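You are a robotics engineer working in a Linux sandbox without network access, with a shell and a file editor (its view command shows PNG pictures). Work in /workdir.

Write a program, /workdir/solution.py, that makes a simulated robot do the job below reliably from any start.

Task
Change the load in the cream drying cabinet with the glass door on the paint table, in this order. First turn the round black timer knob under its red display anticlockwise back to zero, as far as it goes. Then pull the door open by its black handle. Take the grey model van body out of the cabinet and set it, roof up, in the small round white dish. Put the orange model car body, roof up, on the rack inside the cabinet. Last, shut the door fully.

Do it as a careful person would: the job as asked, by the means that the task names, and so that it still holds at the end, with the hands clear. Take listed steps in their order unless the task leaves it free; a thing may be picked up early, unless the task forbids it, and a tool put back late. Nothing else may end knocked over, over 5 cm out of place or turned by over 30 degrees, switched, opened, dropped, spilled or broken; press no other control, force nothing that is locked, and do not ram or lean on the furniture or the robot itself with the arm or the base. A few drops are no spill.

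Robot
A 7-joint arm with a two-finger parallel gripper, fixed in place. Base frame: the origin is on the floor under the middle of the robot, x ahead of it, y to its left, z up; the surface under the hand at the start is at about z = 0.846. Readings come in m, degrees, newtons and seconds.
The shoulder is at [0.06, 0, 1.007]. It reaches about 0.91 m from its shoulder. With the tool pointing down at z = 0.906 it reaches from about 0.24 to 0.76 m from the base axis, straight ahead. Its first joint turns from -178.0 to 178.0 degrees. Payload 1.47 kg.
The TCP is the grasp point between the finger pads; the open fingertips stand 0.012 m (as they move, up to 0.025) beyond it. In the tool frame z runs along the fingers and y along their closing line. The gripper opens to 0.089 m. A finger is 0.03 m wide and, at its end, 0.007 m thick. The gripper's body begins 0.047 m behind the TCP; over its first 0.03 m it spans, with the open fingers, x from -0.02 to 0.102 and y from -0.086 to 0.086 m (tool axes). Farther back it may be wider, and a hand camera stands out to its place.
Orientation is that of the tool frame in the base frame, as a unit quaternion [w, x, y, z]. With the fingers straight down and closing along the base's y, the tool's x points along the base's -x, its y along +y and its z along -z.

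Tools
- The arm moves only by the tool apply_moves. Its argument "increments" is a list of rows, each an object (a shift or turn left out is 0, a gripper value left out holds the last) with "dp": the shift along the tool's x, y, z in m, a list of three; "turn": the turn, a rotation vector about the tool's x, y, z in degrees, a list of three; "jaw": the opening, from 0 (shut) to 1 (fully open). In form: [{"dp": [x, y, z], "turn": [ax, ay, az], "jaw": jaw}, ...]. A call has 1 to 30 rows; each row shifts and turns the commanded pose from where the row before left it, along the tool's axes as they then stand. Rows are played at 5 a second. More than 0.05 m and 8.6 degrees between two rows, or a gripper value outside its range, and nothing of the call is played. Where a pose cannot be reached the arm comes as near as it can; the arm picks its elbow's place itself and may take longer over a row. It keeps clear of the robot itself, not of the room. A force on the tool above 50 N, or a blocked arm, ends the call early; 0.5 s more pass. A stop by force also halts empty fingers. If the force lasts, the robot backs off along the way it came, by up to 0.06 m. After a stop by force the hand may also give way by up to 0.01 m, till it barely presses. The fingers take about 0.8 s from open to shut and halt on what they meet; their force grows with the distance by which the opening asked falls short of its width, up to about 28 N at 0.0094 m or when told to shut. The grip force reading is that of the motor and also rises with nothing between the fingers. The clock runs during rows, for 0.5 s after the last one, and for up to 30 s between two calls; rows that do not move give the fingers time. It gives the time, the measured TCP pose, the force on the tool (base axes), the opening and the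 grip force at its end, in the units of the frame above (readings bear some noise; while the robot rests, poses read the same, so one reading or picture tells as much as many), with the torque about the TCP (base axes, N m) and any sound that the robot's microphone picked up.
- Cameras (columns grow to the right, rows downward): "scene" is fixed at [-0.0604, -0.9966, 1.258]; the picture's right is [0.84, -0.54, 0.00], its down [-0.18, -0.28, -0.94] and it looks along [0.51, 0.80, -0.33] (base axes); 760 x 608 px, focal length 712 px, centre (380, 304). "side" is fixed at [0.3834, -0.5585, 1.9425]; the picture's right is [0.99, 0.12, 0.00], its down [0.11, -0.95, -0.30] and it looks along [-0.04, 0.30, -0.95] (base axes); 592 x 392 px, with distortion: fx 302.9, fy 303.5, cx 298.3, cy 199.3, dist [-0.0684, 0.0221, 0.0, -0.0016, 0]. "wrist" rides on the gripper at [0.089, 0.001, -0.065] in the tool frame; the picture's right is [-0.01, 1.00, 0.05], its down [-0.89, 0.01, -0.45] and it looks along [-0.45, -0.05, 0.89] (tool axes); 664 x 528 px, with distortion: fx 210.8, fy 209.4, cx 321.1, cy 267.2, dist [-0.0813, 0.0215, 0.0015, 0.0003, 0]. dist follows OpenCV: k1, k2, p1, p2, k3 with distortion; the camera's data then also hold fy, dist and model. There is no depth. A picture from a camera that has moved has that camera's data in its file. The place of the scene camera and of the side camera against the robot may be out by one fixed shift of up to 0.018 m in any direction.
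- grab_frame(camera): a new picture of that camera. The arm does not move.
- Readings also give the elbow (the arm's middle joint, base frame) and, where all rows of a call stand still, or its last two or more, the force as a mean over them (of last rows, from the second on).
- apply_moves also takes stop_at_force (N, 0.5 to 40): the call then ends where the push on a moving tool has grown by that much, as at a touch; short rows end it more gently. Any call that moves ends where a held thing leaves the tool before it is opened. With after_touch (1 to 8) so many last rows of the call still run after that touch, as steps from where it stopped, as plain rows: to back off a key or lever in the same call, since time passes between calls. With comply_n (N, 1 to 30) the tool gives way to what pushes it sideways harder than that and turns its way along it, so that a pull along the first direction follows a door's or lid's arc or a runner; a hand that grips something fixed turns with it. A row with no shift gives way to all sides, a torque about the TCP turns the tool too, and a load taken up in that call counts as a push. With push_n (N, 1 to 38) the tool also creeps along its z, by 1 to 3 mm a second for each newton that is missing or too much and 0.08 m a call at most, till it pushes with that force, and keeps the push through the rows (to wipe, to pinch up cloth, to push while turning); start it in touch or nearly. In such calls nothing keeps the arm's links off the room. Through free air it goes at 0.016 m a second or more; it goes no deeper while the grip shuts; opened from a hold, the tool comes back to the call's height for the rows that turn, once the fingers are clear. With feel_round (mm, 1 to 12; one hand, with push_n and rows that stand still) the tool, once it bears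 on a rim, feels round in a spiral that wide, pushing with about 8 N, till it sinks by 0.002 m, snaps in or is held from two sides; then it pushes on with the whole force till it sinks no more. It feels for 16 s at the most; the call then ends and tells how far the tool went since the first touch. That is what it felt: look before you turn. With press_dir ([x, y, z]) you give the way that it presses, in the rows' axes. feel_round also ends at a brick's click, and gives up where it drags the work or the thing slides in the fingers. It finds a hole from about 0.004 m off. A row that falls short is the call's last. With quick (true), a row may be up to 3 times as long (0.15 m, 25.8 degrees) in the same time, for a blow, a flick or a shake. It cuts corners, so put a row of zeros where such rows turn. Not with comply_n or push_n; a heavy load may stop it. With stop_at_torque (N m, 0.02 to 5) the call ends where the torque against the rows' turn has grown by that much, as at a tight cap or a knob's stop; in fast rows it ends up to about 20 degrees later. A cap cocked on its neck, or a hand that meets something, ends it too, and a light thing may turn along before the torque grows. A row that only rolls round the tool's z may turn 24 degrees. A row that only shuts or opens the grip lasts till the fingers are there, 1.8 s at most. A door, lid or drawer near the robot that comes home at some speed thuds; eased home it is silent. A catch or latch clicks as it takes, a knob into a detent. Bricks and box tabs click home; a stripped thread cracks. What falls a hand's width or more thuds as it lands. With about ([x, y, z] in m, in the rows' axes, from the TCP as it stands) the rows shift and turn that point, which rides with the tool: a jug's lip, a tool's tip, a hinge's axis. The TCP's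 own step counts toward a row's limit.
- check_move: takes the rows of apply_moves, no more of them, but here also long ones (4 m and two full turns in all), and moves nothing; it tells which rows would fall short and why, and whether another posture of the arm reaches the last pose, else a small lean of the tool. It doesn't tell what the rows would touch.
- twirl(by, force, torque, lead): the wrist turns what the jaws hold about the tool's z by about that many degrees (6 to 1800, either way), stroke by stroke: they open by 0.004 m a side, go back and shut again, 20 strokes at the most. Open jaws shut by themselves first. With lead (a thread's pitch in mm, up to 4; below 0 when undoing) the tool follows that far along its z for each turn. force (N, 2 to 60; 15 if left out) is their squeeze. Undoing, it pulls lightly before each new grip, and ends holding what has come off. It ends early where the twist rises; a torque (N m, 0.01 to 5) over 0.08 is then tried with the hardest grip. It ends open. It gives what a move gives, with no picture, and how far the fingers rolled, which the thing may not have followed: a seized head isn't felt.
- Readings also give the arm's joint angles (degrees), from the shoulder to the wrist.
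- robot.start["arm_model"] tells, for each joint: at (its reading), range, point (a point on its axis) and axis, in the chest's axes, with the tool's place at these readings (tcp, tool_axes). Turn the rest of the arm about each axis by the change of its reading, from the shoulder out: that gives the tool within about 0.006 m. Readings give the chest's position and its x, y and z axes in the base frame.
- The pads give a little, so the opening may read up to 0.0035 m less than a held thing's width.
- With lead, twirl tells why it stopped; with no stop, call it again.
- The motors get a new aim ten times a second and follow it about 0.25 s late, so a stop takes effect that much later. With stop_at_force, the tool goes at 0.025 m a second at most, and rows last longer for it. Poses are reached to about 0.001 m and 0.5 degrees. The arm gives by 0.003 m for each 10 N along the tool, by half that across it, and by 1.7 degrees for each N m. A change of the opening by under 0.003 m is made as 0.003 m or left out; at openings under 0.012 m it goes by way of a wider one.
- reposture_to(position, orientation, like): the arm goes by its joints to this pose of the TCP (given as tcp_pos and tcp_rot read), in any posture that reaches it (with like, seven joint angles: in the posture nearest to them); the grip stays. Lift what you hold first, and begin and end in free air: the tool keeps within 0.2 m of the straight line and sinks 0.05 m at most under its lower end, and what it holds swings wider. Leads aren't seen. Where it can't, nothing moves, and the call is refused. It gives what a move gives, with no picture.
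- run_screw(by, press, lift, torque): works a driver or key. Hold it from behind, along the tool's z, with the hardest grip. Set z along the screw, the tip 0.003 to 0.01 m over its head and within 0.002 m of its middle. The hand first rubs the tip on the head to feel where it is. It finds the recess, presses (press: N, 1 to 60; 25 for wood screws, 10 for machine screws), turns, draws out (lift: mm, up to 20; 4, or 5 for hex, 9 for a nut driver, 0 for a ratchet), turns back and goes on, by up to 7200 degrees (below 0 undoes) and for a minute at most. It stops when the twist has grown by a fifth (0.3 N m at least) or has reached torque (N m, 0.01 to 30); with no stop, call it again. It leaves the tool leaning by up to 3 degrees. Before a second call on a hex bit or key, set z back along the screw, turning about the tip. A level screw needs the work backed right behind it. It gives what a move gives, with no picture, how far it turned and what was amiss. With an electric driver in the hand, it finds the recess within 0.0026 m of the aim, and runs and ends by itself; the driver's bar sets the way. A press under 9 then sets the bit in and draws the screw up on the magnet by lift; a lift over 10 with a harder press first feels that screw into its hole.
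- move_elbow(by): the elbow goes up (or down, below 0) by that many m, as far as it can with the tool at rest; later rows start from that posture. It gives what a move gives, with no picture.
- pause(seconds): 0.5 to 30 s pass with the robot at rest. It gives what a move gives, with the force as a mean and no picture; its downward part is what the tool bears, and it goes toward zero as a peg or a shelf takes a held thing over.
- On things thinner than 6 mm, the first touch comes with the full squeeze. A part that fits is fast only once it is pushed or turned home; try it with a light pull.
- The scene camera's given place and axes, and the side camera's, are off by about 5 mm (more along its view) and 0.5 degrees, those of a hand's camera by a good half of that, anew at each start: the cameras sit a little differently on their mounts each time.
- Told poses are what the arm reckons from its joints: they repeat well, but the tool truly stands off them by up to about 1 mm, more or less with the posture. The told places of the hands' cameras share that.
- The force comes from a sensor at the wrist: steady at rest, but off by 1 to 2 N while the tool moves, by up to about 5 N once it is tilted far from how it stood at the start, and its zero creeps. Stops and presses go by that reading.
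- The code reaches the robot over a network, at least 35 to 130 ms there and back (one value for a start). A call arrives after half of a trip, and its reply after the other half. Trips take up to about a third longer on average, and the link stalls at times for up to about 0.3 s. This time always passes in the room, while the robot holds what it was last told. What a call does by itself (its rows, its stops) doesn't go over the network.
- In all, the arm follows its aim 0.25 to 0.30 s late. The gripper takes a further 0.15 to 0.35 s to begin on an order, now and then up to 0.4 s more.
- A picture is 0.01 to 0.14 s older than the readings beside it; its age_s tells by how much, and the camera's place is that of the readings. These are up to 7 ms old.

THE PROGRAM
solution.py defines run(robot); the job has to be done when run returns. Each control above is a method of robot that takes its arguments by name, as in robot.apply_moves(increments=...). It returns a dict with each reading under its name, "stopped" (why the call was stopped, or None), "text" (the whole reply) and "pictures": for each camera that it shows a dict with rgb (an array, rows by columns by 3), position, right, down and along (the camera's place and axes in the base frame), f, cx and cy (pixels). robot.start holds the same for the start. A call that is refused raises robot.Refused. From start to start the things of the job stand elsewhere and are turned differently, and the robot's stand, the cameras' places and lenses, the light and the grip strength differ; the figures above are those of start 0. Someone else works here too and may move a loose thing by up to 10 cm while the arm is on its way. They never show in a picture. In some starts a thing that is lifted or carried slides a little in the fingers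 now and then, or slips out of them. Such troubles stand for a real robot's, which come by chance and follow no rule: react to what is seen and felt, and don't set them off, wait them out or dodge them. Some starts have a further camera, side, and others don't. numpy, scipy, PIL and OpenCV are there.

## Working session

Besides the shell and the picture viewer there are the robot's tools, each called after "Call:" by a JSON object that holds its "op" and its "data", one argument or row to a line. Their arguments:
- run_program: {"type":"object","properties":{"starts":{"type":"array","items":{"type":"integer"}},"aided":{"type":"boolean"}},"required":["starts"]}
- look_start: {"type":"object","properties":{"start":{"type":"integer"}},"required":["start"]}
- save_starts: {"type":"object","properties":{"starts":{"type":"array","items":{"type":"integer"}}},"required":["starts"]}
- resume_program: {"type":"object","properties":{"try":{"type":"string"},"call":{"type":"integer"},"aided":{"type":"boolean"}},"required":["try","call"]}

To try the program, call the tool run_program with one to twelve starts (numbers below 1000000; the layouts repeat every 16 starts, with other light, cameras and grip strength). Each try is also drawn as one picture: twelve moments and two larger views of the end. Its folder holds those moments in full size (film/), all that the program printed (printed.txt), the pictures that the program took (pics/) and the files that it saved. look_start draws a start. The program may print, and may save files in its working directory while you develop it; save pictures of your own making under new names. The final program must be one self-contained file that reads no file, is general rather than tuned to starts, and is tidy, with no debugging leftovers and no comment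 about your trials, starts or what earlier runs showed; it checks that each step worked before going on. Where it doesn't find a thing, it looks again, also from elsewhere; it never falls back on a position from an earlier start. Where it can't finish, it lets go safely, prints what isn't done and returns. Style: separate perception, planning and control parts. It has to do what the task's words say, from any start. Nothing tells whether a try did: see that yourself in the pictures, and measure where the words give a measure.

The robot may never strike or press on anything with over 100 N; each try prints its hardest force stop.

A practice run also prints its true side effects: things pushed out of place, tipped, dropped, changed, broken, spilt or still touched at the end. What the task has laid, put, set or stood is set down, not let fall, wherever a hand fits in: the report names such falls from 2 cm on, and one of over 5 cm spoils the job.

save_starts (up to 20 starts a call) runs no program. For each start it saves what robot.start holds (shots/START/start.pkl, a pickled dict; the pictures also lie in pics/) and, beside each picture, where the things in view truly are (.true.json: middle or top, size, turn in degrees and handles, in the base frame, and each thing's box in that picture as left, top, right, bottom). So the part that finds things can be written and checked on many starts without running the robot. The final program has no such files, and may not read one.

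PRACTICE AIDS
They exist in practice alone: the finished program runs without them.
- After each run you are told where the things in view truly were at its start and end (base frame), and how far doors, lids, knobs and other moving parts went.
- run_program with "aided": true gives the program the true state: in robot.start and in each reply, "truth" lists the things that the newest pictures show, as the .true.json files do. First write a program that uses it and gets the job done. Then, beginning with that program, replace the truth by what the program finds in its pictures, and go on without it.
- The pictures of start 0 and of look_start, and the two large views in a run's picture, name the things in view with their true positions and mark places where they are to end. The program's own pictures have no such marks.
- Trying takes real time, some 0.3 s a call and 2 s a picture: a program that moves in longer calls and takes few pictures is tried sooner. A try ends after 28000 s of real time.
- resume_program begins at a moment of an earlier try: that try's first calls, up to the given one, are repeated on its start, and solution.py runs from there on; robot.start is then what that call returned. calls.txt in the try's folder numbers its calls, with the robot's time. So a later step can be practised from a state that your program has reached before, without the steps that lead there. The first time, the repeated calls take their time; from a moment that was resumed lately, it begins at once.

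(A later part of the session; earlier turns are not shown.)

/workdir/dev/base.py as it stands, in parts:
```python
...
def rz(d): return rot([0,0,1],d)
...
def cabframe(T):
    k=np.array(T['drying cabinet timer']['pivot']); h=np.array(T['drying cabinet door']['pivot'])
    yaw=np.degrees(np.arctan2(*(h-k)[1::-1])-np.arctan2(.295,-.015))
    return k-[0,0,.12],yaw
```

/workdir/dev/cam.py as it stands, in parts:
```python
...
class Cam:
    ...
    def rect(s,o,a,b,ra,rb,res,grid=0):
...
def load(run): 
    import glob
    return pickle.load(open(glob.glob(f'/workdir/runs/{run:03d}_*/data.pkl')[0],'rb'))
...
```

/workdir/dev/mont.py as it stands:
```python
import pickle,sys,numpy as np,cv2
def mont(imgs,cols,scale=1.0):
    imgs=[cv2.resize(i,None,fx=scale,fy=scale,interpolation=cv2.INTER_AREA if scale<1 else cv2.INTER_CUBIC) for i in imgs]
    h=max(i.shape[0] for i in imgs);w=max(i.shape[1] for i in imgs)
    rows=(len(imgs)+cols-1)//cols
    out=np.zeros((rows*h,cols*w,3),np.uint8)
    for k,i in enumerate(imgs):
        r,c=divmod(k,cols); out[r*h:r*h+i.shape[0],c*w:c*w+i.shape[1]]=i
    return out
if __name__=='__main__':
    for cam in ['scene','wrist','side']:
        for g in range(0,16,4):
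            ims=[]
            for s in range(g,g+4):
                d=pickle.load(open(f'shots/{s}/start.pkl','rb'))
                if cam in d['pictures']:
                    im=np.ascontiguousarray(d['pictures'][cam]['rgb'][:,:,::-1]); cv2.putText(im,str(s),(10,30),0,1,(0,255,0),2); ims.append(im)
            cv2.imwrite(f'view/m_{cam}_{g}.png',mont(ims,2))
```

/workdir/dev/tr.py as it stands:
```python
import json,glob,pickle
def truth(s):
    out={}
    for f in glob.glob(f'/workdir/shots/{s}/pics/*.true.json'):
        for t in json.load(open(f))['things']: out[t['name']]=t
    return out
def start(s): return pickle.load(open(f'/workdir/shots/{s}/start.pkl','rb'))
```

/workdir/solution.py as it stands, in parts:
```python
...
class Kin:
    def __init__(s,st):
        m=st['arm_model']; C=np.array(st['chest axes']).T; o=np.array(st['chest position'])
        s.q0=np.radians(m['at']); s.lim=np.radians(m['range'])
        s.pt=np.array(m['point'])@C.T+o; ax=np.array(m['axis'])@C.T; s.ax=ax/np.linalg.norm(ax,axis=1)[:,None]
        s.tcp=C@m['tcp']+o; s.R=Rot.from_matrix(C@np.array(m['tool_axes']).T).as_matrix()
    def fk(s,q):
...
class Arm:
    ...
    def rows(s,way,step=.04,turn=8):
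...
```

View /workdir/view/a.png

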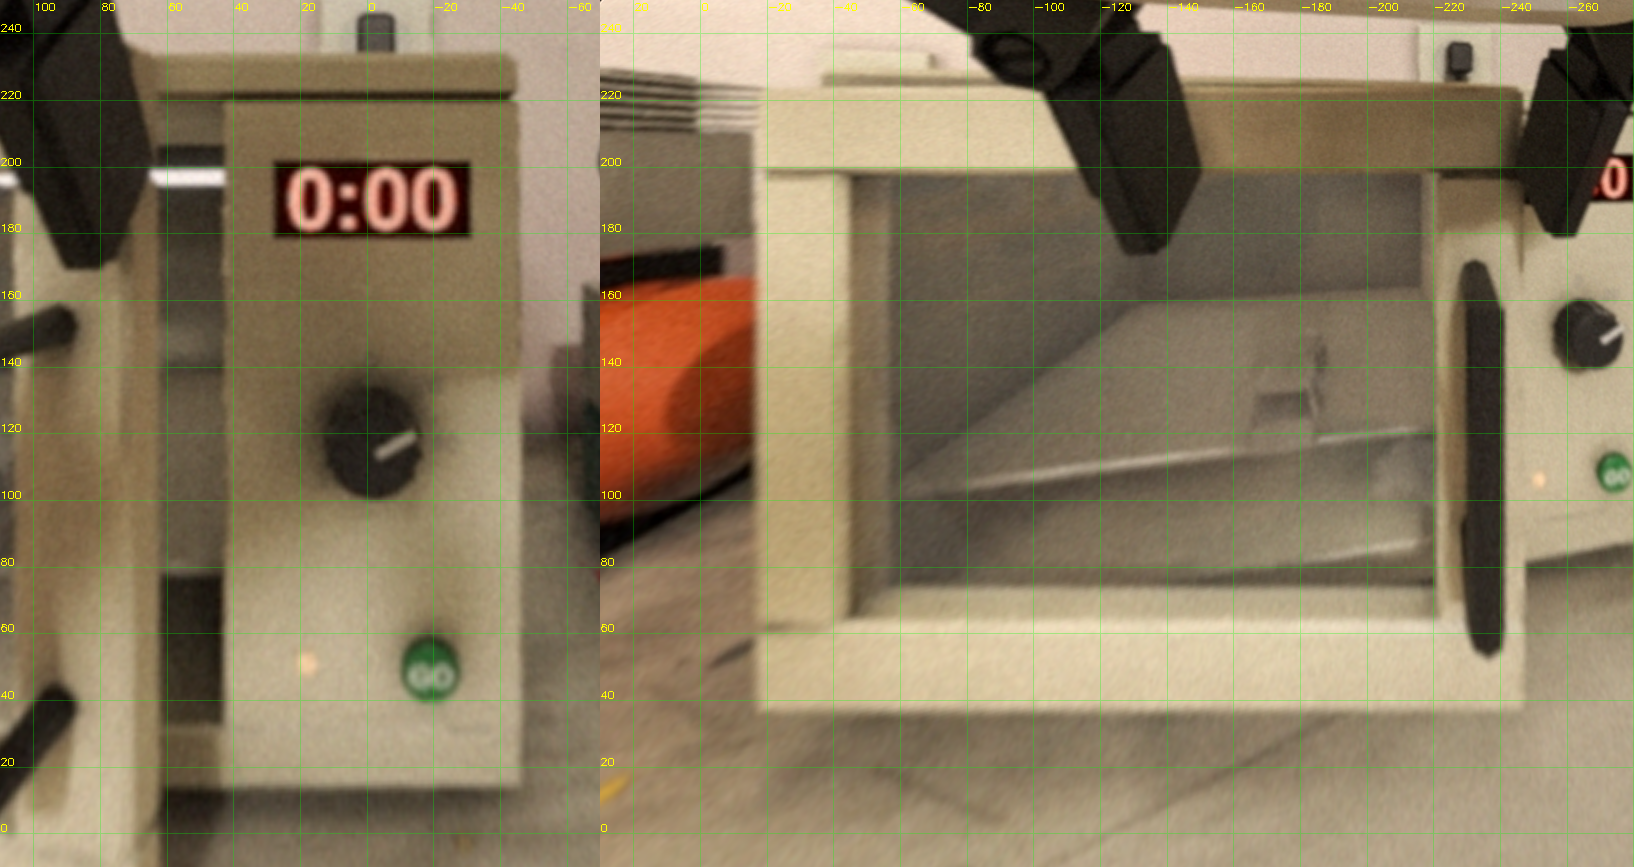

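```bash
cd /workdir/dev; python3 -c "
from cam import *; import tr
log,pics=load(2); o,yaw=cabframe(tr.truth(1)); M=rz(yaw)
w=[Cam(p) for p in pics if p['cam']=='wrist']
h=o+M@[-.015,.295,0]; D=rz(yaw-10.15)
b=w[5].rect(h,D[:,1],D[:,2],(.03,-.28),(.25,-.01),.0004,.02)
a=w[4].rect(h-D[:,1]*.237,D[:,0],D[:,2],(-.06,.03),(.25,-.01),.0004,.01)
c=w[6].rect(h-D[:,1]*.227,D[:,0],D[:,2],(-.06,.03),(.25,-.01),.0004,.01)
d=w[5].rect(h-D[:,0]*.035,D[:,1],D[:,2],(-.2,-.28),(.25,-.01),.0004,.01)
e=w[4].rect(h-D[:,1]*.25,D[:,0],D[:,2],(-.03,.04),(.25,-.01),.0004,.01)
cv2.imwrite('../view/a.png',np.hstack([b,a,c,d,e]))
ims=[]
for s in [0,9]:
    o,yaw=cabframe(tr.truth(s)); M=rz(yaw)
    ims.append(Cam(tr.start(s)['pictures']['wrist']).rect(o,M[:,1],M[:,0],(.9,-.7),(.1,-.45),.0015,.1))
cv2.imwrite('../view/b.png',np.vstack(ims))
"
```

```text
(no output)
```

View /workdir/view/a.png

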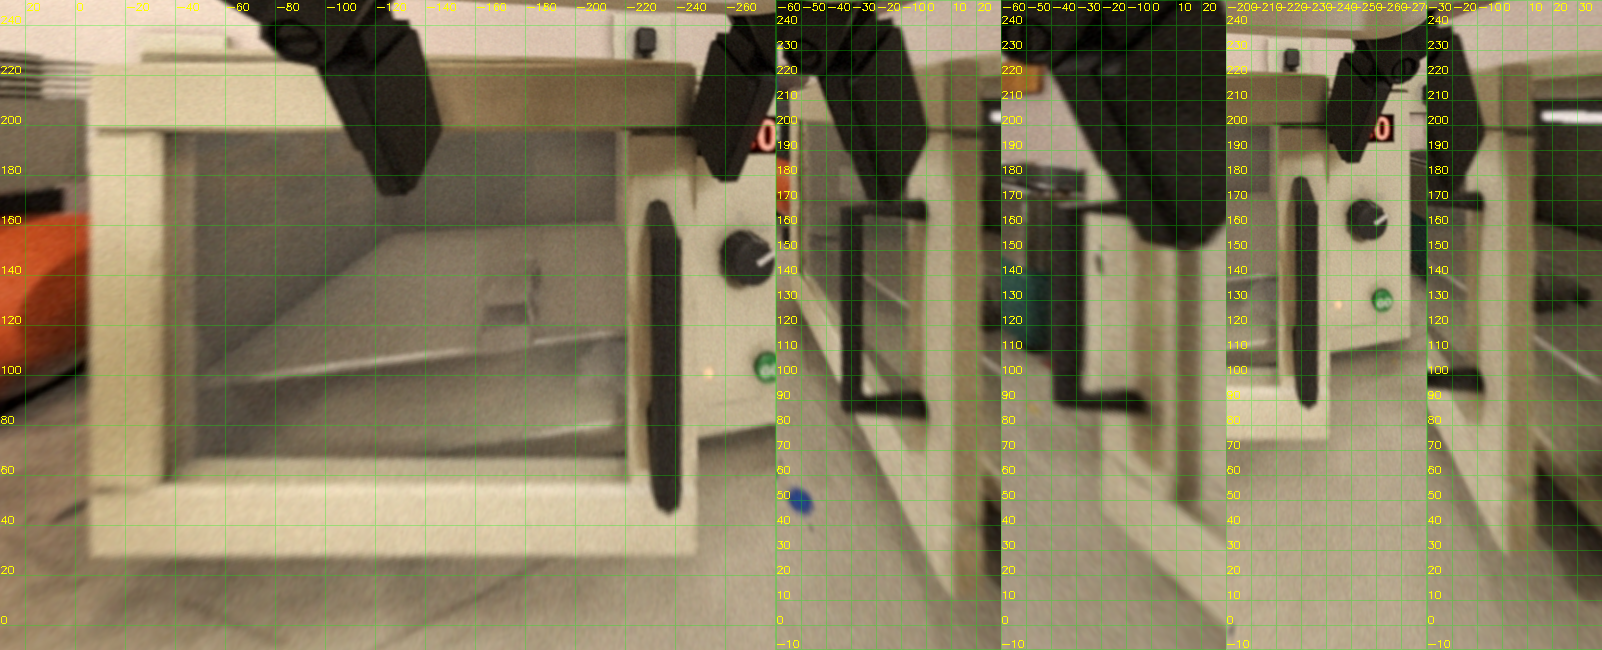

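View /workdir/view/b.png

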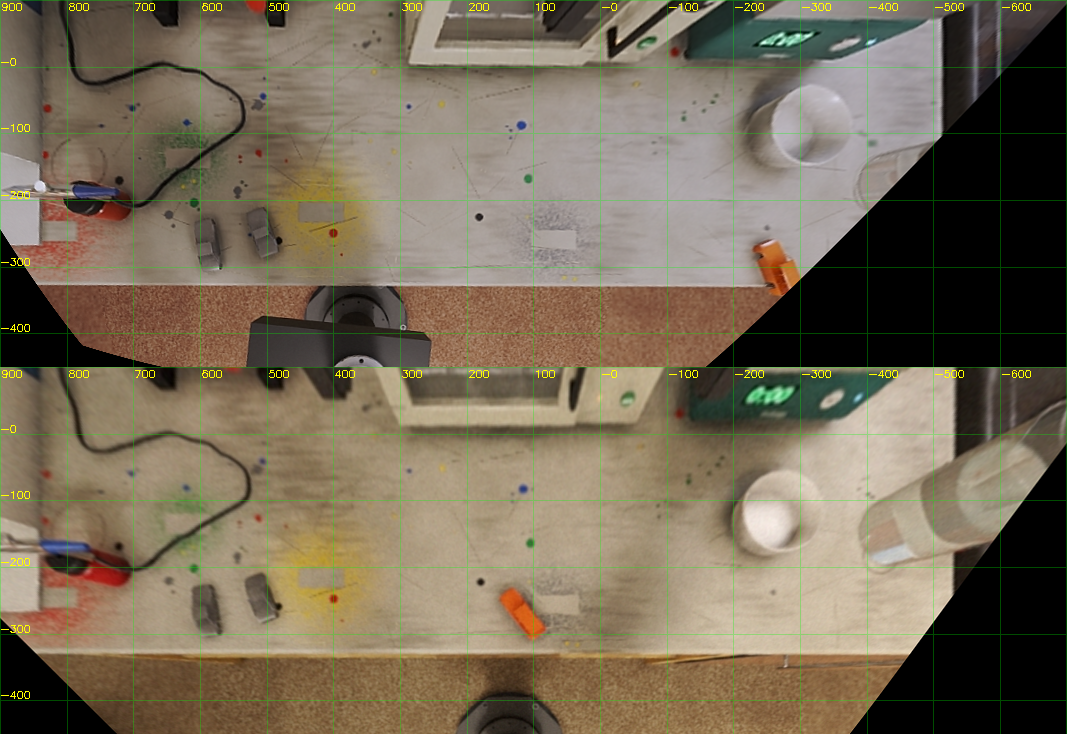

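```bash
cd /workdir
mkdir -p src; cat > src/a_common.py <<'E'
"""Change the load of the drying cabinet: timer to zero, door open, van out into
the dish, orange car onto the rack, door shut.

Parts: geometry and the shapes of the things, perception, planning, control, the job.
Poses are 4 x 4 matrices in the base frame, lengths are in m and angles in degrees,
except for joint angles, which are in radians.
"""
from dataclasses import dataclass, replace
from itertools import product

import cv2
import numpy as np
from scipy import ndimage
from scipy.optimize import least_squares
from scipy.spatial.transform import Rotation


class Trouble(Exception):
    """A step did not work."""


# =============================================================================
# Geometry
# =============================================================================

def shift(x=0.0, y=0.0, z=0.0):
    pose = np.eye(4)
    pose[:3, 3] = x, y, z
    return pose


def turn(x=0.0, y=0.0, z=0.0):
    """The pose that turns by a rotation vector."""
    pose = np.eye(4)
    pose[:3, :3] = cv2.Rodrigues(np.radians([x, y, z]))[0]
    return pose


def inverse(pose):
    return np.linalg.inv(pose)


def apply(pose, points):
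    return np.asarray(points, float) @ pose[:3, :3].T + pose[:3, 3]


def heading(vector):
    return float(np.degrees(np.arctan2(vector[1], vector[0])))


def wrap(angle, period=360.0):
    return (angle + period / 2) % period - period / 2


def unit(vectors):
    return vectors / (np.linalg.norm(vectors, axis=-1, keepdims=True) + 1e-12)


def step_between(start, end):
    """Shift and rotation vector from one pose to another, in the axes of the first."""
    step = inverse(start) @ end
    return step[:3, 3], Rotation.from_matrix(step[:3, :3]).as_rotvec(degrees=True)


def subdivide(way, length, angle):
    """The poses of a way, filled in so that no step is longer or turns more than given."""
    poses = [way[0]]
    for start, end in zip(way, way[1:]):
        move, spin = step_between(start, end)
        count = int(max(np.linalg.norm(move) / length, np.linalg.norm(spin) / angle)) + 1
        poses += [start @ shift(*move * k / count) @ turn(*spin * k / count)
                  for k in range(1, count + 1)]
    return poses


def aimed(azimuth, pitch):
    """Tool axes with the fingers along an azimuth, pitched below level, camera underneath."""
    return turn(z=azimuth) @ turn(y=90 + pitch)


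# =============================================================================
# Shapes of the things
# =============================================================================
# The cabinet's frame has its origin on the table, under the knob and in the plane
# of the front; x points into the cabinet, y to the left and z up.  The door's frame
# has its origin on the table under the hinge, and the same axes when it is shut.

CABINET_LEFT, CABINET_RIGHT, CABINET_DEPTH = 0.295, -0.045, 0.22
CABINET_FOOT, SILL, CEILING, CABINET_TOP = 0.015, 0.027, 0.223, 0.235
OPENING_LEFT, OPENING_RIGHT = 0.283, 0.045
DISPLAY, DISPLAY_SIZE = np.array([-0.001, 0.0, 0.19]), (0.058, 0.022)
KNOB_HEIGHT, KNOB_RADIUS, KNOB_DEPTH = 0.12, 0.014, 0.018
BUTTON, BUTTON_RADIUS = np.array([-0.003, -0.017, 0.05]), 0.0085
RACK_TOP, RACK_FRONT, RACK_BACK, RACK_MIDDLE = 0.074, 0.016, 0.166, 0.165
HINGE = (-0.015, 0.295)
DOOR_WIDTH, DOOR_THICKNESS, DOOR_RAIL = 0.248, 0.012, 0.028
HANDLE, HANDLE_WIDTH, HANDLE_LENGTH = np.array([-0.03, -0.232, 0.125]), 0.01, 0.09
DISH_RADIUS, DISH_HEIGHT, DISH_FLOOR = 0.055, 0.031, 0.007

JAW_MAX = 0.089
FINGER_HALF_WIDTH = 0.016


def fingertip(opening):
    """How far the fingertips stand beyond the TCP; they swing out as the jaws shut."""
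    return float(np.sqrt(0.055 ** 2 - (opening / 2 - 0.009) ** 2)) - 0.03


def door_frame(cabinet, angle):
    return cabinet @ shift(*HINGE) @ turn(z=-angle)


E
cat > src/c_plan.py <<'E'
# =============================================================================
# Planning
# =============================================================================

class Chain:
    """The arm's kinematics, for many postures at once."""

    TURN_WEIGHT = 0.3

    def __init__(self, start):
        model = start["arm_model"]
        chest = shift(*start["chest position"])
        chest[:3, :3] = np.transpose(start["chest axes"])
        self.home = np.radians(model["at"])
        self.low, self.high = np.radians(model["range"]).T
        self.points = apply(chest, model["point"])
        self.axes = unit(np.array(model["axis"]) @ chest[:3, :3].T)
        self.cross = np.array([np.cross(np.eye(3), axis) for axis in self.axes])
        tool = shift(*model["tcp"])
        tool[:3, :3] = Rotation.from_matrix(np.transpose(model["tool_axes"])).as_matrix()
        self.tool = chest @ tool
        self.shoulder = self.points[0]

    def forward(self, postures):
        """The tool poses, and a point on each joint's axis and its direction."""
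        angles = (postures - self.home)[:, :, None, None]
        joints = np.tile(np.eye(4), (len(postures), 7, 1, 1))
        joints[..., :3, :3] += (np.sin(angles) * self.cross
                                + (1 - np.cos(angles)) * (self.cross @ self.cross))
        joints[..., :3, 3] = self.points - np.einsum("njab,jb->nja", joints[..., :3, :3],
                                                     self.points)
        for k in range(1, 7):
            joints[:, k] = joints[:, k - 1] @ joints[:, k]
        points = np.einsum("njab,jb->nja", joints[..., :3, :3], self.points) + joints[..., :3, 3]
        axes = np.einsum("njab,jb->nja", joints[..., :3, :3], self.axes)
        return joints[:, 6] @ self.tool, points, axes

    def solve(self, pose, postures, rounds):
        """Move postures to a tool pose by the least joint motion, as the robot does.

        Gives the new postures and which of them arrived."""
        for _ in range(rounds):
            tools, points, axes = self.forward(postures)
            spin = Rotation.from_matrix(pose[:3, :3] @ tools[:, :3, :3].transpose(0, 2, 1))
            error = np.hstack([pose[:3, 3] - tools[:, :3, 3], spin.as_rotvec() * self.TURN_WEIGHT])
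            rates = np.concatenate([np.cross(axes, tools[:, None, :3, 3] - points),
                                    axes * self.TURN_WEIGHT], axis=2)
            normal = rates.transpose(0, 2, 1) @ rates + 1e-5 * np.eye(6)
            step = (rates @ np.linalg.solve(normal, error[..., None]))[..., 0]
            step /= np.maximum(1, np.abs(step).max(axis=1, keepdims=True) / 0.4)
            postures = np.clip(postures + step, self.low, self.high)
        return postures, np.linalg.norm(error, axis=1) < 1e-3

    def slack(self, postures):
        """How far the joint that is nearest to its end still is from it."""
        return np.minimum(postures - self.low, self.high - postures).min(axis=1)


def ball_row(start, end, radius, count):
    return [(*point, radius) for point in np.linspace(start, end, count)]


def hand_balls(opening):
    """The gripper with its cameras as balls (x, y, z, radius) in the tool frame."""
    tip, half = fingertip(opening), opening / 2
    balls = ball_row((0, 0, -0.13), (0, 0, -0.19), 0.04, 4)
    balls += ball_row((0.04, 0, -0.12), (0.085, 0, -0.09), 0.008, 4)
    for side in (-1, 1):
        pad = side * (half + 0.004)
        for x in (-0.0125, 0.0125):
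            balls += ball_row((x, pad, tip - 0.003), (x, pad, tip - 0.04), 0.004, 5)
        knuckle = (0, side * (half + 0.032), tip - 0.082)
        balls += ball_row((0, pad, tip - 0.016), (0, pad, tip - 0.04), 0.01, 3)
        balls += ball_row((0, side * (half + 0.008), tip - 0.05), knuckle, 0.012, 4)
        balls += ball_row(knuckle, (0, side * 0.045, -0.085), 0.011, 3)[1:]
        balls += [(0, side * y, -0.07, 0.025) for y in (0.01, 0.029)]
        balls += [(0, side * 0.022, -0.09, 0.032), (0, side * 0.014, -0.115, 0.037)]
        balls += ball_row((-0.053, side * 0.012, -0.085), (-0.053, side * 0.012, -0.115), 0.007, 4)
        balls += [(x, side * 0.008, z, 0.009) for x, z in
                  ((0.096, -0.068), (0.084, -0.076), (0.104, -0.082), (0.092, -0.09))]
    return np.array(balls)


ROUGH_HAND = np.array([(0, 0.04, 0, 0.028), (0, -0.04, 0, 0.028), (0, 0, 0, 0.028),
                       (0, 0.055, -0.055, 0.036), (0, -0.055, -0.055, 0.036),
                       (-0.01, 0, -0.1, 0.058), (0.093, 0, -0.08, 0.026), (0.06, 0, -0.105, 0.02)])


def place_balls(tools, balls):
    """The centres of balls that ride on the tool, for each tool pose."""
    return balls[:, :3] @ tools[:, :3, :3].transpose(0, 2, 1) + tools[:, None, :3, 3]


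@dataclass
class Block:
    """An obstacle: a box between two corners in a frame."""
    frame: np.ndarray
    low: tuple
    high: tuple

    def distance(self, points):
        local = apply(inverse(self.frame), points)
        beyond = np.maximum(np.array(self.low) - local, local - np.array(self.high))
        return np.linalg.norm(np.maximum(beyond, 0), axis=-1) + np.minimum(beyond.max(axis=-1), 0)


def clearance(blocks, centres, radii):
    """The least gap between balls and obstacles, for each set of centres."""
    return np.min([(block.distance(centres) - radii).min(axis=-1) for block in blocks], axis=0)


def hand_clearance(blocks, way, opening):
    balls = hand_balls(opening)
    tools = np.array(subdivide(way, 0.01, 5))
    return float(clearance(blocks, place_balls(tools, balls), balls[:, 3]).min())


def table_blocks(cabinet):
    return [Block(cabinet, (-0.38, -2, -0.1), (1, 2, 0))]


def room_blocks(cabinet):
    """Where the other gear stands: beside the cabinet, at the table's ends and on the wall."""
    return [Block(cabinet, (0, -2, 0), (1, -0.1, 0.16)),
            Block(cabinet, (0, CABINET_LEFT, 0), (1, 2, 0.27)),
            Block(cabinet, (-0.22, -2, 0), (1, -0.36, 0.16)),
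            Block(cabinet, (-0.35, -2, 0), (1, -0.55, 0.35)),
            Block(cabinet, (-0.35, 0.45, 0), (1, 2, 0.03)),
            Block(cabinet, (-0.35, 0.62, 0), (1, 2, 0.14)),
            Block(cabinet, (-0.35, 0.8, 0), (1, 2, 0.7)),
            Block(cabinet, (0.17, -2, CABINET_TOP), (1, 2, 2))]


def cabinet_blocks(cabinet):
    right, left, depth = CABINET_RIGHT, CABINET_LEFT, CABINET_DEPTH
    return [Block(cabinet, (0, right, 0), (depth, OPENING_RIGHT, CABINET_TOP)),
            Block(cabinet, (0, OPENING_LEFT, 0), (depth, left, CABINET_TOP)),
            Block(cabinet, (0, right, CEILING), (depth, left, CABINET_TOP)),
            Block(cabinet, (0, right, 0), (depth, left, SILL)),
            Block(cabinet, (RACK_FRONT - 0.01, right, 0), (depth, left, RACK_TOP)),
            Block(cabinet, BUTTON - BUTTON_RADIUS, BUTTON + BUTTON_RADIUS)]


def knob_blocks(cabinet):
    return [Block(cabinet @ shift(z=KNOB_HEIGHT), (-KNOB_DEPTH, -KNOB_RADIUS, -KNOB_RADIUS),
                  (0, KNOB_RADIUS, KNOB_RADIUS))]


def door_blocks(cabinet, angle):
    door = door_frame(cabinet, angle)
    half = np.array([HANDLE_WIDTH, HANDLE_WIDTH, HANDLE_LENGTH]) / 2
    return [Block(door, (0, -DOOR_WIDTH, SILL), (DOOR_THICKNESS, 0, CEILING)),
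            Block(door, HANDLE - half, (HANDLE + half) * (0, 1, 1))]


class Planner:
    """Chooses postures and joint routes that keep the arm's links off the room."""

    LINK_GAP = 0.012
    ROOMY_GAP = 0.05
    JOINT_SLACK = np.radians(6)
    ROOMY_SLACK = np.radians(25)

    def __init__(self, chain):
        self.chain = chain
        self.random = np.random.default_rng(0)
        shoulder = shift(*chain.shoulder)
        self.stand = [Block(shoulder, (-0.35, -0.2, -1), (0.16, 0.2, -0.26)),
                      Block(shoulder, (-1, -1, -1), (-0.3, 1, 1)),
                      Block(shoulder, (-0.3, -0.2, -1), (-0.19, 0.2, 1))]

    def link_gap(self, postures, blocks, with_hand=False):
        """The least gap of the links to the room and to the robot itself, for each posture."""
        tools, points, axes = self.chain.forward(postures)
        shoulder, elbow, wrist = points[:, 0], points[:, 3], points[:, 5]
        upper = [(shoulder + axes[:, 2] * s, r) for s, r in ((0, 0.1), (0.09, 0.085), (0.18, 0.06))]
        column = [(shoulder - axes[:, 0] * s, 0.07) for s in (0.08, 0.15, 0.22)]
        middle = [(elbow + axes[:, 3] * s, 0.065) for s in (-0.045, 0.045)]
        middle += [(wrist - axes[:, 4] * s, 0.062) for s in (0.27, 0.2, 0.14)]
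        outer = [(wrist - axes[:, 4] * 0.07, 0.065)]
        outer += [(wrist + axes[:, 5] * s, 0.05) for s in (-0.04, 0.04)]
        outer += [(tools[:, :3, 3] - tools[:, :3, 2] * s, 0.045) for s in (0.2, 0.25)]
        hand = list(zip(place_balls(tools, ROUGH_HAND).transpose(1, 0, 2), ROUGH_HAND[:, 3]))

        def packed(balls):
            return np.stack([ball[0] for ball in balls], axis=1), np.array([b[1] for b in balls])

        room = clearance(blocks, *packed(upper[1:] + middle + outer + (hand if with_hand else [])))
        stand = clearance(self.stand, *packed(middle + outer + hand))
        (far, far_radii), (near, near_radii) = packed(outer + hand), packed(upper + column)
        own = np.linalg.norm(far[:, :, None] - near[:, None], axis=-1)
        own = (own - far_radii[:, None] - near_radii).min(axis=(1, 2))
        return np.minimum(room, np.minimum(stand, own) + self.LINK_GAP)

    def follow(self, postures, way, blocks):
        """Predict how the arm follows a way from each posture.

        Gives a cost for each (infinite where it can't) and the last postures."""
        postures = postures.copy()
        gap, slack, rate = (np.full(len(postures), value) for value in (np.inf, np.inf, 0.0))
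        alive = np.arange(len(postures))
        for pose in subdivide(way, 0.025, 6):
            new, arrived = self.chain.solve(pose, postures[alive], 3)
            rate[alive] = np.maximum(rate[alive], np.abs(new - postures[alive]).max(axis=1))
            gap[alive] = np.minimum(gap[alive], self.link_gap(new, blocks))
            slack[alive] = np.minimum(slack[alive], self.chain.slack(new))
            postures[alive] = new
            alive = alive[arrived & (gap[alive] > self.LINK_GAP) & (rate[alive] < 0.35)
                          & (slack[alive] > self.JOINT_SLACK)]
            if not len(alive):
                break
        cost = np.full(len(postures), np.inf)
        cost[alive] = (np.maximum(0, 1 - gap / self.ROOMY_GAP) + 2 * rate
                       + np.maximum(0, 1 - slack / self.ROOMY_SLACK))[alive]
        return cost, postures

    def postures_for(self, way, blocks, now):
        """The postures from which the arm can follow a way, as (cost, posture), best first."""
        seeds = self.random.uniform(self.chain.low, self.chain.high, (150, 7)) * 0.85
        seeds[:30] = now + self.random.normal(0, 0.4, (30, 7))
        seeds[0] = now
        postures, arrived = self.chain.solve(way[0], seeds, 30)
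        postures = postures[arrived]
        if not len(postures):
            return []
        cost = self.follow(postures, way, blocks)[0] + 0.1 * np.linalg.norm(postures - now, axis=1)
        return [(cost[k], postures[k]) for k in np.argsort(cost) if np.isfinite(cost[k])]

    def route(self, start, goal, blocks):
        """Postures from start to goal between which the joints can move straight, or None."""
        ends = self.link_gap(np.array([start, goal]), blocks, with_hand=True)

        def free(corners):
            line = np.vstack([np.linspace(a, b, int(np.abs(b - a).max() / 0.06) + 2)
                              for a, b in zip(corners, corners[1:])])
            needed = np.minimum(0.035, np.minimum(
                ends[0] - 0.003 + 0.04 * np.linalg.norm(line - start, axis=1),
                ends[1] - 0.003 + 0.04 * np.linalg.norm(line - goal, axis=1)))
            return all(np.all(self.link_gap(line[::k], blocks, with_hand=True) > needed[::k])
                       for k in (5, 1))

        if free([start, goal]):
            return self.in_short_legs([start, goal])
        low, high = self.chain.low + self.JOINT_SLACK, self.chain.high - self.JOINT_SLACK
        for spread, shares in product((0.15, 0.3, 0.5, 0.8), ([0.5], [0.1, 0.9], [0, 0.5, 1])):
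            middles = start + np.outer(shares, goal - start)
            detours = [np.vstack([start, np.clip(self.random.normal(middles, spread), low, high),
                                  goal]) for _ in range(150)]
            detours.sort(key=lambda corners: np.linalg.norm(np.diff(corners, axis=0), axis=1).sum())
            for corners in detours:
                if free(corners):
                    return self.in_short_legs(corners)
        return None

    def in_short_legs(self, corners):
        """Split a route until the tool goes nearly straight on each leg; leave out its start."""
        legs = []
        for start, end in zip(corners, corners[1:]):
            track = self.chain.forward(np.linspace(start, end, 11))[0][:, :3, 3]
            bulge = np.linalg.norm(track - np.linspace(track[0], track[-1], 11), axis=1).max()
            sag = track[[0, -1], 2].min() - track[:, 2].min()
            if bulge > 0.1 or sag > 0.025:
                legs += self.in_short_legs([start, (start + end) / 2, end])
            else:
                legs.append(end)
        return legs


E
cat > src/e_ctrl.py <<'E'
# =============================================================================
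# Control
# =============================================================================

class Arm:
    """The robot's controls in terms of poses, and its latest readings."""

    def __init__(self, robot, chain):
        self.robot, self.chain = robot, chain
        self.reading = robot.start

    @property
    def pose(self):
        pose = shift(*self.reading["tcp_pos"])
        pose[:3, :3] = Rotation.from_quat(np.roll(self.reading["tcp_rot"], -1)).as_matrix()
        return pose

    @property
    def posture(self):
        return np.radians(self.reading["joint angles"])

    @property
    def opening(self):
        return self.reading["grip_width"]

    @property
    def force(self):
        return np.array(self.reading["contact_force"])

    @property
    def torque(self):
        return np.array(self.reading["ft_torque"])

    def play(self, rows, **options):
        """Play rows; tells whether all of them ran."""
        for first in range(0, len(rows), 30):
            self.reading = self.robot.apply_moves(increments=rows[first:first + 30], **options)
            if self.reading["stopped"]:
                return False
        return True

    def move(self, way, speed=0.15, spin=35, **options):
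        """Go through poses at a speed in m/s and degrees/s; tells whether nothing stopped it."""
        poses = subdivide([self.pose] + list(way), speed / 5, spin / 5)
        steps = [step_between(start, end) for start, end in zip(poses, poses[1:])]
        return self.play([{"dp": move.tolist(), "turn": angle.tolist()} for move, angle in steps],
                         **options)

    def set_jaws(self, opening, **options):
        self.play([{"jaw": float(np.clip(opening / JAW_MAX, 0, 1))}, {}], **options)

    def rest(self):
        self.reading = self.robot.pause(seconds=0.5)

    def take_posture(self, posture):
        pose = self.chain.forward(posture[None])[0][0]
        self.reading = self.robot.reposture_to(
            position=pose[:3, 3].tolist(), like=np.degrees(posture).tolist(),
            orientation=np.roll(Rotation.from_matrix(pose[:3, :3]).as_quat(), 1).tolist())
        return not self.reading["stopped"]


E
cat > dev/spy.py <<'E'

import pickle, time
class Spy:
    def __init__(s,r,quiet=False): s.r=r; s.start=r.start; s.Refused=r.Refused; s.log=[]; s.pics=[]; s.last=r.start; s.tag=''; s.n=0; s.quiet=quiet
    def __getattr__(s,name):
        def f(**k):
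            s.n+=1
            try: L=getattr(s.r,name)(**k)
            except s.r.Refused as e: print(f'  #{s.n}',name,'REFUSED',e); raise
            if name=='grab_frame':
                d=dict(L['pictures'][k['camera']]); d.update(cam=k['camera'],tag=s.tag,n=s.n,truth=L.get('truth'),reading={a:b for a,b in s.last.items() if a not in('pictures','truth')}); s.pics.append(d)
            elif 'tcp_pos' in L:
                s.last=L; s.log.append((name,k,{a:b for a,b in L.items() if a!='pictures'}))
                std=('stopped','text','t','tcp_pos','tcp_rot','contact_force','ft_torque','grip_width','finger_force','joint angles','elbow','chest position','chest axes','truth','pictures',"joints allow a turn about the tool's z of")
                if not s.quiet: print(f'  #{s.n}',name[:5],L['t'],L['tcp_pos'],'q',[round(x) for x in L['joint angles']],'F',L['contact_force'],'T',L['ft_torque'],'w',L['grip_width'],L['finger_force'],L['stopped'] or '',{a:b for a,b in L.items() if a not in std} or '', 'dq %.1f'%np.abs(np.array(k['like'])-L['joint angles']).max() if 'like' in k else '')
            return L
        return f
    def save(s): pickle.dump((s.log,s.pics),open('data.pkl','wb'))
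def things(t): return {x['name']:x for x in (t if isinstance(t,list) else t['things'])}
def true_cab(T):
    k=np.array(T['drying cabinet timer']['pivot']); h=np.array(T['drying cabinet door']['pivot'])
    return shift(*k-[0,0,.12])@turn(z=heading(h-k)-heading(HINGE))
E
cat > dev/t1.py <<'E'
import sys,time
for f in ['src/a_common.py','src/c_plan.py','dev/spy.py']: exec(open('/workdir/'+f).read())
import tr
for s in range(16):
    st=tr.start(s); T=tr.truth(s); cab=true_cab(T); ch=Chain(st); P=Planner(ch); now=np.radians(st['joint angles']); a0=T['drying cabinet door']['now']
    B=table_blocks(cab)+room_blocks(cab)+cabinet_blocks(cab); D=door_blocks(cab,a0)
    t=time.time(); res=[]
    for roll,tilt in product(range(0,360,30),(-30,-15,0,15,30)):
        g=lambda r: cab@shift(0,0,.12)@turn(x=r)@shift(-.004-abs(np.sin(np.radians(tilt)))*.016)@aimed(0,tilt)@shift(z=-.0247)
        way=[g(roll)@shift(z=-.07)]+[g(roll-k) for k in range(0,71,10)]+[g(roll-70)@shift(z=-.07)]
        c=hand_clearance(D+table_blocks(cab)+room_blocks(cab),way,.045)
        if c<.012: continue
        r=P.postures_for(way,B+D,now)
        if r: res.append((round(float(r[0][0]),2),roll,tilt,round(c,3)))
    print(s,a0,round(time.time()-t,1),len(res),sorted(res)[:4],max(res,key=lambda r:r[3]))
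    out=[]
    for end,pi in product((80,90,100),(30,45)):
        way=[door_frame(cab,a)@shift(*HANDLE)@aimed(0,pi)@shift(z=-.01) for a in np.linspace(0,end,11)]
        r=P.postures_for([way[0]@shift(z=-.06)]+way+[way[-1]@shift(z=-.06)],B,now); out.append((end,pi,round(float(r[0][0]),2) if r else None))
    print('   ',out)
E
cd dev; OMP_NUM_THREADS=1 python3 t1.py
```

```text
0 0.0 2.3 19 [(0.34, 90, 30, 0.016), (0.37, 90, 15, 0.014), (0.38, 120, 0, 0.016), (0.42, 60, 15, 0.012)] (0.74, 120, 15, 0.018)
    [(80, 30, 1.12), (80, 45, 1.34), (90, 30, 1.77), (90, 45, 1.88), (100, 30, None), (100, 45, None)]
1 11.3 0.5 3 [(0.81, 120, 15, 0.018), (0.95, 300, -15, 0.027), (1.24, 300, 0, 0.014)] (0.95, 300, -15, 0.027)
    [(80, 30, 0.82), (80, 45, 0.86), (90, 30, 0.84), (90, 45, 0.79), (100, 30, None), (100, 45, 0.95)]
2 19.3 0.3 1 [(0.91, 300, -15, 0.027)] (0.91, 300, -15, 0.027)
    [(80, 30, None), (80, 45, None), (90, 30, 1.84), (90, 45, None), (100, 30, 1.19), (100, 45, None)]
3 12.4 0.5 3 [(0.57, 300, 0, 0.012), (0.76, 120, 15, 0.014), (0.89, 300, -15, 0.027)] (0.89, 300, -15, 0.027)
    [(80, 30, 1.41), (80, 45, 1.09), (90, 30, 1.46), (90, 45, 1.03), (100, 30, 1.44), (100, 45, 1.08)]
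4 0.0 2.1 18 [(0.39, 90, 30, 0.016), (0.41, 90, 15, 0.014), (0.56, 270, -30, 0.016), (0.58, 270, -15, 0.014)] (0.79, 120, 15, 0.018)
    [(80, 30, 0.89), (80, 45, 0.87), (90, 30, 0.9), (90, 45, 0.9), (100, 30, 1.1), (100, 45, 0.89)]
5 11.9 0.5 3 [(0.82, 120, 15, 0.015), (0.91, 300, -15, 0.027), (0.91, 300, 0, 0.013)] (0.91, 300, -15, 0.027)
    [(80, 30, None), (80, 45, 1.5), (90, 30, 0.87), (90, 45, None), (100, 30, None), (100, 45, None)]
6 11.5 0.5 3 [(0.56, 300, 0, 0.013), (0.81, 120, 15, 0.017), (0.88, 300, -15, 0.027)] (0.88, 300, -15, 0.027)
    [(80, 30, 1.42), (80, 45, None), (90, 30, 1.08), (90, 45, None), (100, 30, None), (100, 45, None)]
7 0.0 2.1 17 [(0.35, 90, 30, 0.016), (0.39, 90, 15, 0.014), (0.42, 60, 15, 0.012), (0.42, 120, 0, 0.016)] (0.77, 120, 15, 0.018)
    [(80, 30, 0.85), (80, 45, 0.89), (90, 30, 0.87), (90, 45, 0.87), (100, 30, 0.95), (100, 45, 0.97)]
8 0.0 1.7 15 [(0.51, 270, -30, 0.016), (0.76, 90, 30, 0.016), (0.89, 240, -15, 0.012), (0.93, 210, -15, 0.012)] (1.26, 120, 15, 0.018)
    [(80, 30, 0.68), (80, 45, 0.7), (90, 30, 2.29), (90, 45, 0.77), (100, 30, None), (100, 45, None)]
9 0.0 1.8 17 [(0.51, 270, -30, 0.016), (0.52, 210, -15, 0.012), (0.53, 270, -15, 0.014), (0.54, 240, -15, 0.012)] (1.15, 120, 15, 0.018)
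    [(80, 30, 0.49), (80, 45, 0.42), (90, 30, 0.53), (90, 45, 0.45), (100, 30, 0.63), (100, 45, 0.48)]
10 0.0 2.1 17 [(0.37, 90, 15, 0.014), (0.38, 90, 30, 0.016), (0.49, 120, 0, 0.016), (0.5, 60, 15, 0.012)] (0.77, 120, 15, 0.018)
    [(80, 30, 1.11), (80, 45, 0.9), (90, 30, 1.07), (90, 45, 0.84), (100, 30, 1.16), (100, 45, 1.04)]
11 0.0 2.0 18 [(0.34, 90, 30, 0.016), (0.45, 90, 15, 0.014), (0.52, 270, -30, 0.016), (0.66, 270, -15, 0.014)] (0.82, 120, 15, 0.018)
    [(80, 30, 0.84), (80, 45, 0.92), (90, 30, 1.49), (90, 45, 0.91), (100, 30, None), (100, 45, 1.11)]
12 12.5 0.5 3 [(0.8, 120, 15, 0.013), (0.97, 300, -15, 0.027), (0.99, 300, 0, 0.012)] (0.97, 300, -15, 0.027)
    [(80, 30, 0.84), (80, 45, 0.81), (90, 30, 0.92), (90, 45, 0.83), (100, 30, 1.05), (100, 45, 0.87)]
13 11.8 0.5 3 [(0.53, 300, 0, 0.013), (0.8, 120, 15, 0.016), (0.88, 300, -15, 0.027)] (0.88, 300, -15, 0.027)
    [(80, 30, None), (80, 45, None), (90, 30, None), (90, 45, None), (100, 30, None), (100, 45, None)]
14 12.2 0.5 3 [(0.93, 300, -15, 0.027), (0.93, 300, 0, 0.013), (1.16, 120, 15, 0.014)] (0.93, 300, -15, 0.027)
    [(80, 30, 0.6), (80, 45, 0.41), (90, 30, 0.89), (90, 45, 0.46), (100, 30, 1.07), (100, 45, 0.5)]
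15 16.2 0.3 1 [(0.87, 300, -15, 0.026)] (0.87, 300, -15, 0.026)
    [(80, 30, 0.8), (80, 45, 0.67), (90, 30, 0.69), (90, 45, 1.13), (100, 30, None), (100, 45, 0.81)]
```

```bash
cd /workdir; cat > dev/e2.py <<'E'
def run(robot):
    R=Spy(robot); ch=Chain(R.start); A=Arm(R,ch); P=Planner(ch); T=things(R.start['truth']); cab=true_cab(T); a0=T['drying cabinet door']['now']
    B=table_blocks(cab)+room_blocks(cab)+cabinet_blocks(cab); D=door_blocks(cab,a0)
    def state(cam='wrist'):
        T.update(things(R.grab_frame(camera=cam)['truth'])); print('   knob',T['drying cabinet timer']['now'],'door',T['drying cabinet door']['now'],T['drying cabinet timer']['pivot'])
    def goto(ways,B,BT):
        c=[(r[0][0],i,r[0][1]) for i,w in enumerate(ways) for r in [P.postures_for(w,B,A.posture)] if r]; print([(round(x[0],2),x[1]) for x in c])
        _,i,q=min(c); t=time.time(); legs=P.route(A.posture,q,BT); print('route',len(legs),time.time()-t,'end pred',np.degrees(P.follow(q[None],ways[i],B)[1]).round())
        for l in legs: A.take_posture(l)
        return ways[i]
    try:
        tilt=-15
        g=lambda r: cab@shift(0,0,.12)@turn(x=r)@shift(-.002-abs(np.sin(np.radians(tilt)))*.016)@aimed(0,tilt)@shift(z=-.0247)
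        way=[g(300)@shift(z=-.08)]+[g(300-k) for k in range(0,71,10)]+[g(230)@shift(z=-.08)]
        goto([way],B+D,B+D); A.set_jaws(.048); state(); A.move(way[1:2],speed=.08); state(); state('scene'); A.rest()
        A.set_jaws(0); A.rest()
        for k in range(0,80,10):
            ok=A.move([g(290-k)],spin=10,stop_at_torque=.3); state()
            if not ok: break
        A.rest(); state('scene'); A.set_jaws(.048); A.move([A.pose@shift(z=-.08)]); state()
        ways=[]
        for pi,ro in [(30,180),(40,180),(30,0),(45,0)]:
            reach=.0247*np.cos(np.radians(pi))+.016*np.sin(np.radians(pi))
            w=[door_frame(cab,a)@shift(-reach-.006,HANDLE[1],.135)@aimed(0,pi)@turn(z=ro) for a in np.linspace(a0,90,13)]
            ways.append([w[0]@shift(z=-.06)]+w+[w[-1]@shift(z=-.06)])
        way=goto(ways,B,B+D); A.set_jaws(.035); A.move(way[1:2],speed=.08); state(); state('scene'); A.set_jaws(0); A.rest()
        for i in range(2,14,2):
            A.move(way[i:i+2],speed=.05,**({'comply_n':8} if i>7 else {})); print('off',(inverse(way[i+1])@A.pose)[:3,3].round(4),step_between(way[i+1],A.pose)[1].round(1)); state()
        state('scene'); A.set_jaws(.035); A.move([A.pose@shift(z=-.06)]); state(); A.set_jaws(.089)
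        D=door_blocks(cab,90); R.tag='in'
        for u,v,z,az,pi,ro in [(-.1,.135,.2,0,55,0),(-.04,.135,.18,0,50,0),(-.02,.135,.13,0,48,0),(-.05,.1,.16,30,50,0),(-.04,.15,.16,-20,50,0),(-.08,.135,.11,0,25,180)]:
            goto([[cab@shift(u,v,z)@aimed(az,pi)@turn(z=ro)]],B+D,B+D); state()
        state('scene'); state('side')
    finally: R.save()
E
cat src/a_common.py src/c_plan.py src/e_ctrl.py dev/spy.py dev/e2.py > solution.py
```

```text
(no output)
```

Call:
{"op": "run_program", "data": {
  "starts": [11],
  "aided": true
}}

```text
start 11: the program crashed; ended at 77 s after 66 calls; force stops 0; side effects: none; picture: runs/003_start11/film.png
truly, at the start (base frame, m): drying cabinet timer middle [0.569, 0.347, 0.966], turned to 60.0 degrees (shut 0.0, open 100.0); drying cabinet door middle [0.458, 0.472, 0.971], turned to 0.0 degrees (shut 0.0, open 110.0); primed van body shell middle [0.517, 0.481, 0.933], turned 41.0 degrees; decal dish middle [0.574, 0.131, 0.861], turned -30.0 degrees; wagon body shell middle [0.338, 0.314, 0.855], turned 137.0 degrees; drying cabinet rack top [0.534, 0.536, 0.92], turned -49.0 degrees; measuring jug middle [0.772, -0.082, 0.918], turned -7.0 degrees
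truly, at the end (base frame, m): drying cabinet timer middle [0.569, 0.347, 0.966], turned to 0.1 degrees (shut 0.0, open 100.0); drying cabinet door middle [0.277, 0.475, 0.971], turned to 90.2 degrees (shut 0.0, open 110.0); primed van body shell middle [0.585, 0.498, 0.933], turned 43.0 degrees; decal dish middle [0.574, 0.131, 0.861], turned -30.0 degrees; wagon body shell middle [0.338, 0.314, 0.855], turned 137.0 degrees; drying cabinet rack top [0.534, 0.536, 0.92], turned -49.0 degrees; drying cabinet middle [0.576, 0.52, 0.963], turned -49.0 degrees; drying cabinet start button middle [0.585, 0.339, 0.896], slid to -0.0 (shut 0.0, open 0.002); drying cabinet cord middle [0.77, 0.522, 0.965]; drying cabinet plug middle [0.786, 0.532, 1.146], turned -49.0 degrees; tank relief valve middle [0.277, 0.742, 0.918], slid to -0.0 (shut 0.0, open 0.008); ultrasonic bath middle [0.799, 0.236, 0.918], turned -49.0 degrees; paint jar middle [0.68, 0.61, 1.293], turned -48.0 degrees; paint jar middle [0.65, 0.653, 1.293], turned -24.0 degrees; paint jar middle [0.717, 0.573, 1.293], turned -46.0 degrees; paint jar middle [0.606, 0.686, 1.293], turned -47.0 degrees
truly, parts that move: drying cabinet timer turns from 0 (shut) to 100 (open) degrees: 60 at the start, 0.1 to 60.1 on the way, 0.1 at the end; drying cabinet door turns from 0 (shut) to 110 (open) degrees: 0 at the start, 0 to 90.2 on the way, 90.2 at the end; drying cabinet start button slides from 0 (shut) to 2 (open) mm: -0 at the start, -0 to -0 on the way, -0 at the end; ultrasonic start button slides from 0 (shut) to 2 (open) mm: -0 at the start, -0 to -0 on the way, -0 at the end; tank relief valve slides from 0 (shut) to 8 (open) mm: -0 at the start, -0 to -0 on the way, -0 at the end; compressor switch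 turns from -12 (shut) to 12 (open) degrees: -12 at the start, -12 to -12 on the way, -12 at the end; compressor fan turns from 0 (shut) to 360 (open) degrees: 0 at the start, 0 to 0 on the way, 0 at the end
0.1 [0.576, 0.353, 0.966]
  #55 apply 65.8 [0.1711, 0.437, 0.98] q [53, 56, 73, 76, -66, 143, -15] F [0.2, -0.7, -0.1] T [0.04, 0.0, 0.06] w 0.0352 0.0  {'mean force': [0.75, -0.25, 0.79]} 
  #56 apply 67.0 [0.1365, 0.4751, 1.0097] q [69, 58, 67, 57, -72, 148, -24] F [0.0, -0.5, -0.5] T [-0.02, -0.05, 0.07] w 0.0352 0.0   
   knob 0.1 door 90.2 [0.576, 0.353, 0.966]
  #58 apply 68.8 [0.1364, 0.4751, 1.0099] q [69, 58, 67, 57, -72, 148, -24] F [-0.1, -0.6, -0.5] T [-0.01, -0.06, 0.08] w 0.0888 0.0  {'mean force': [-0.09, -0.65, -0.54]} 
[(np.float64(0.3), 0)]
route 3 0.542424201965332 end pred [[ -21.   92.  126.  126. -102.  103. -124.]]
  #59 repos 70.7 [0.1464, 0.5677, 1.0769] q [55, 48, 81, 74, -86, 122, -44] F [-0.2, -1.0, -0.1] T [0.09, -0.04, 0.13] w 0.0888 0.2   dq 5.1
  #60 repos 73.1 [0.3621, 0.4162, 1.2773] q [-20, 61, 138, 106, -90, 95, -87] F [-0.3, -0.7, 0.1] T [0.03, -0.03, 0.04] w 0.0888 0.0   dq 20.1
  #61 repos 74.8 [0.4112, 0.3876, 1.0452] q [-30, 78, 120, 126, -92, 88, -123] F [-0.6, -0.5, 0.0] T [0.03, -0.07, 0.01] w 0.0888 0.1   dq 15.6
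   knob 0.1 door 90.2 [0.576, 0.353, 0.966]
[(np.float64(0.03), 0)]
route 1 0.002086162567138672 end pred [[ -26.   79.  113.  120. -102.   81. -124.]]
  #63 repos 75.9 [0.4572, 0.4278, 1.0258] q [-27, 75, 111, 120, -99, 77, -123] F [-0.3, -0.4, 0.0] T [0.04, -0.04, 0.01] w 0.0888 0.0   dq 4.3
   knob 0.1 door 90.2 [0.576, 0.353, 0.966]
[(np.float64(0.02), 0)]
route 1 0.002183198928833008 end pred [[ -27.   78.  104.  121. -108.   71. -120.]]
  #65 repos 77.0 [0.4722, 0.4405, 0.9758] q [-28, 73, 102, 121, -105, 67, -119] F [-0.1, -0.7, 0.1] T [0.07, -0.03, 0.04] w 0.0888 0.1   dq 4.8
   knob 0.1 door 90.2 [0.576, 0.353, 0.966]
[(np.float64(0.33), 0)]
Traceback (most recent call last):
  File "solution.py", line 496, in run
    goto([[cab@shift(u,v,z)@aimed(az,pi)@turn(z=ro)]],B+D,B+D); state()
    ~~~~^^^^^^^^^^^^^^^^^^^^^^^^^^^^^^^^^^^^^^^^^^^^^^^^^^^^^^
  File "solution.py", line 472, in goto
    _,i,q=min(c); t=time.time(); legs=P.route(A.posture,q,BT); print('route',len(legs),time.time()-t,'end pred',np.degrees(P.follow(q[None],ways[i],B)[1]).round())
                                                                             ~~~^^^^^^
TypeError: object of type 'NoneType' has no len()
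```

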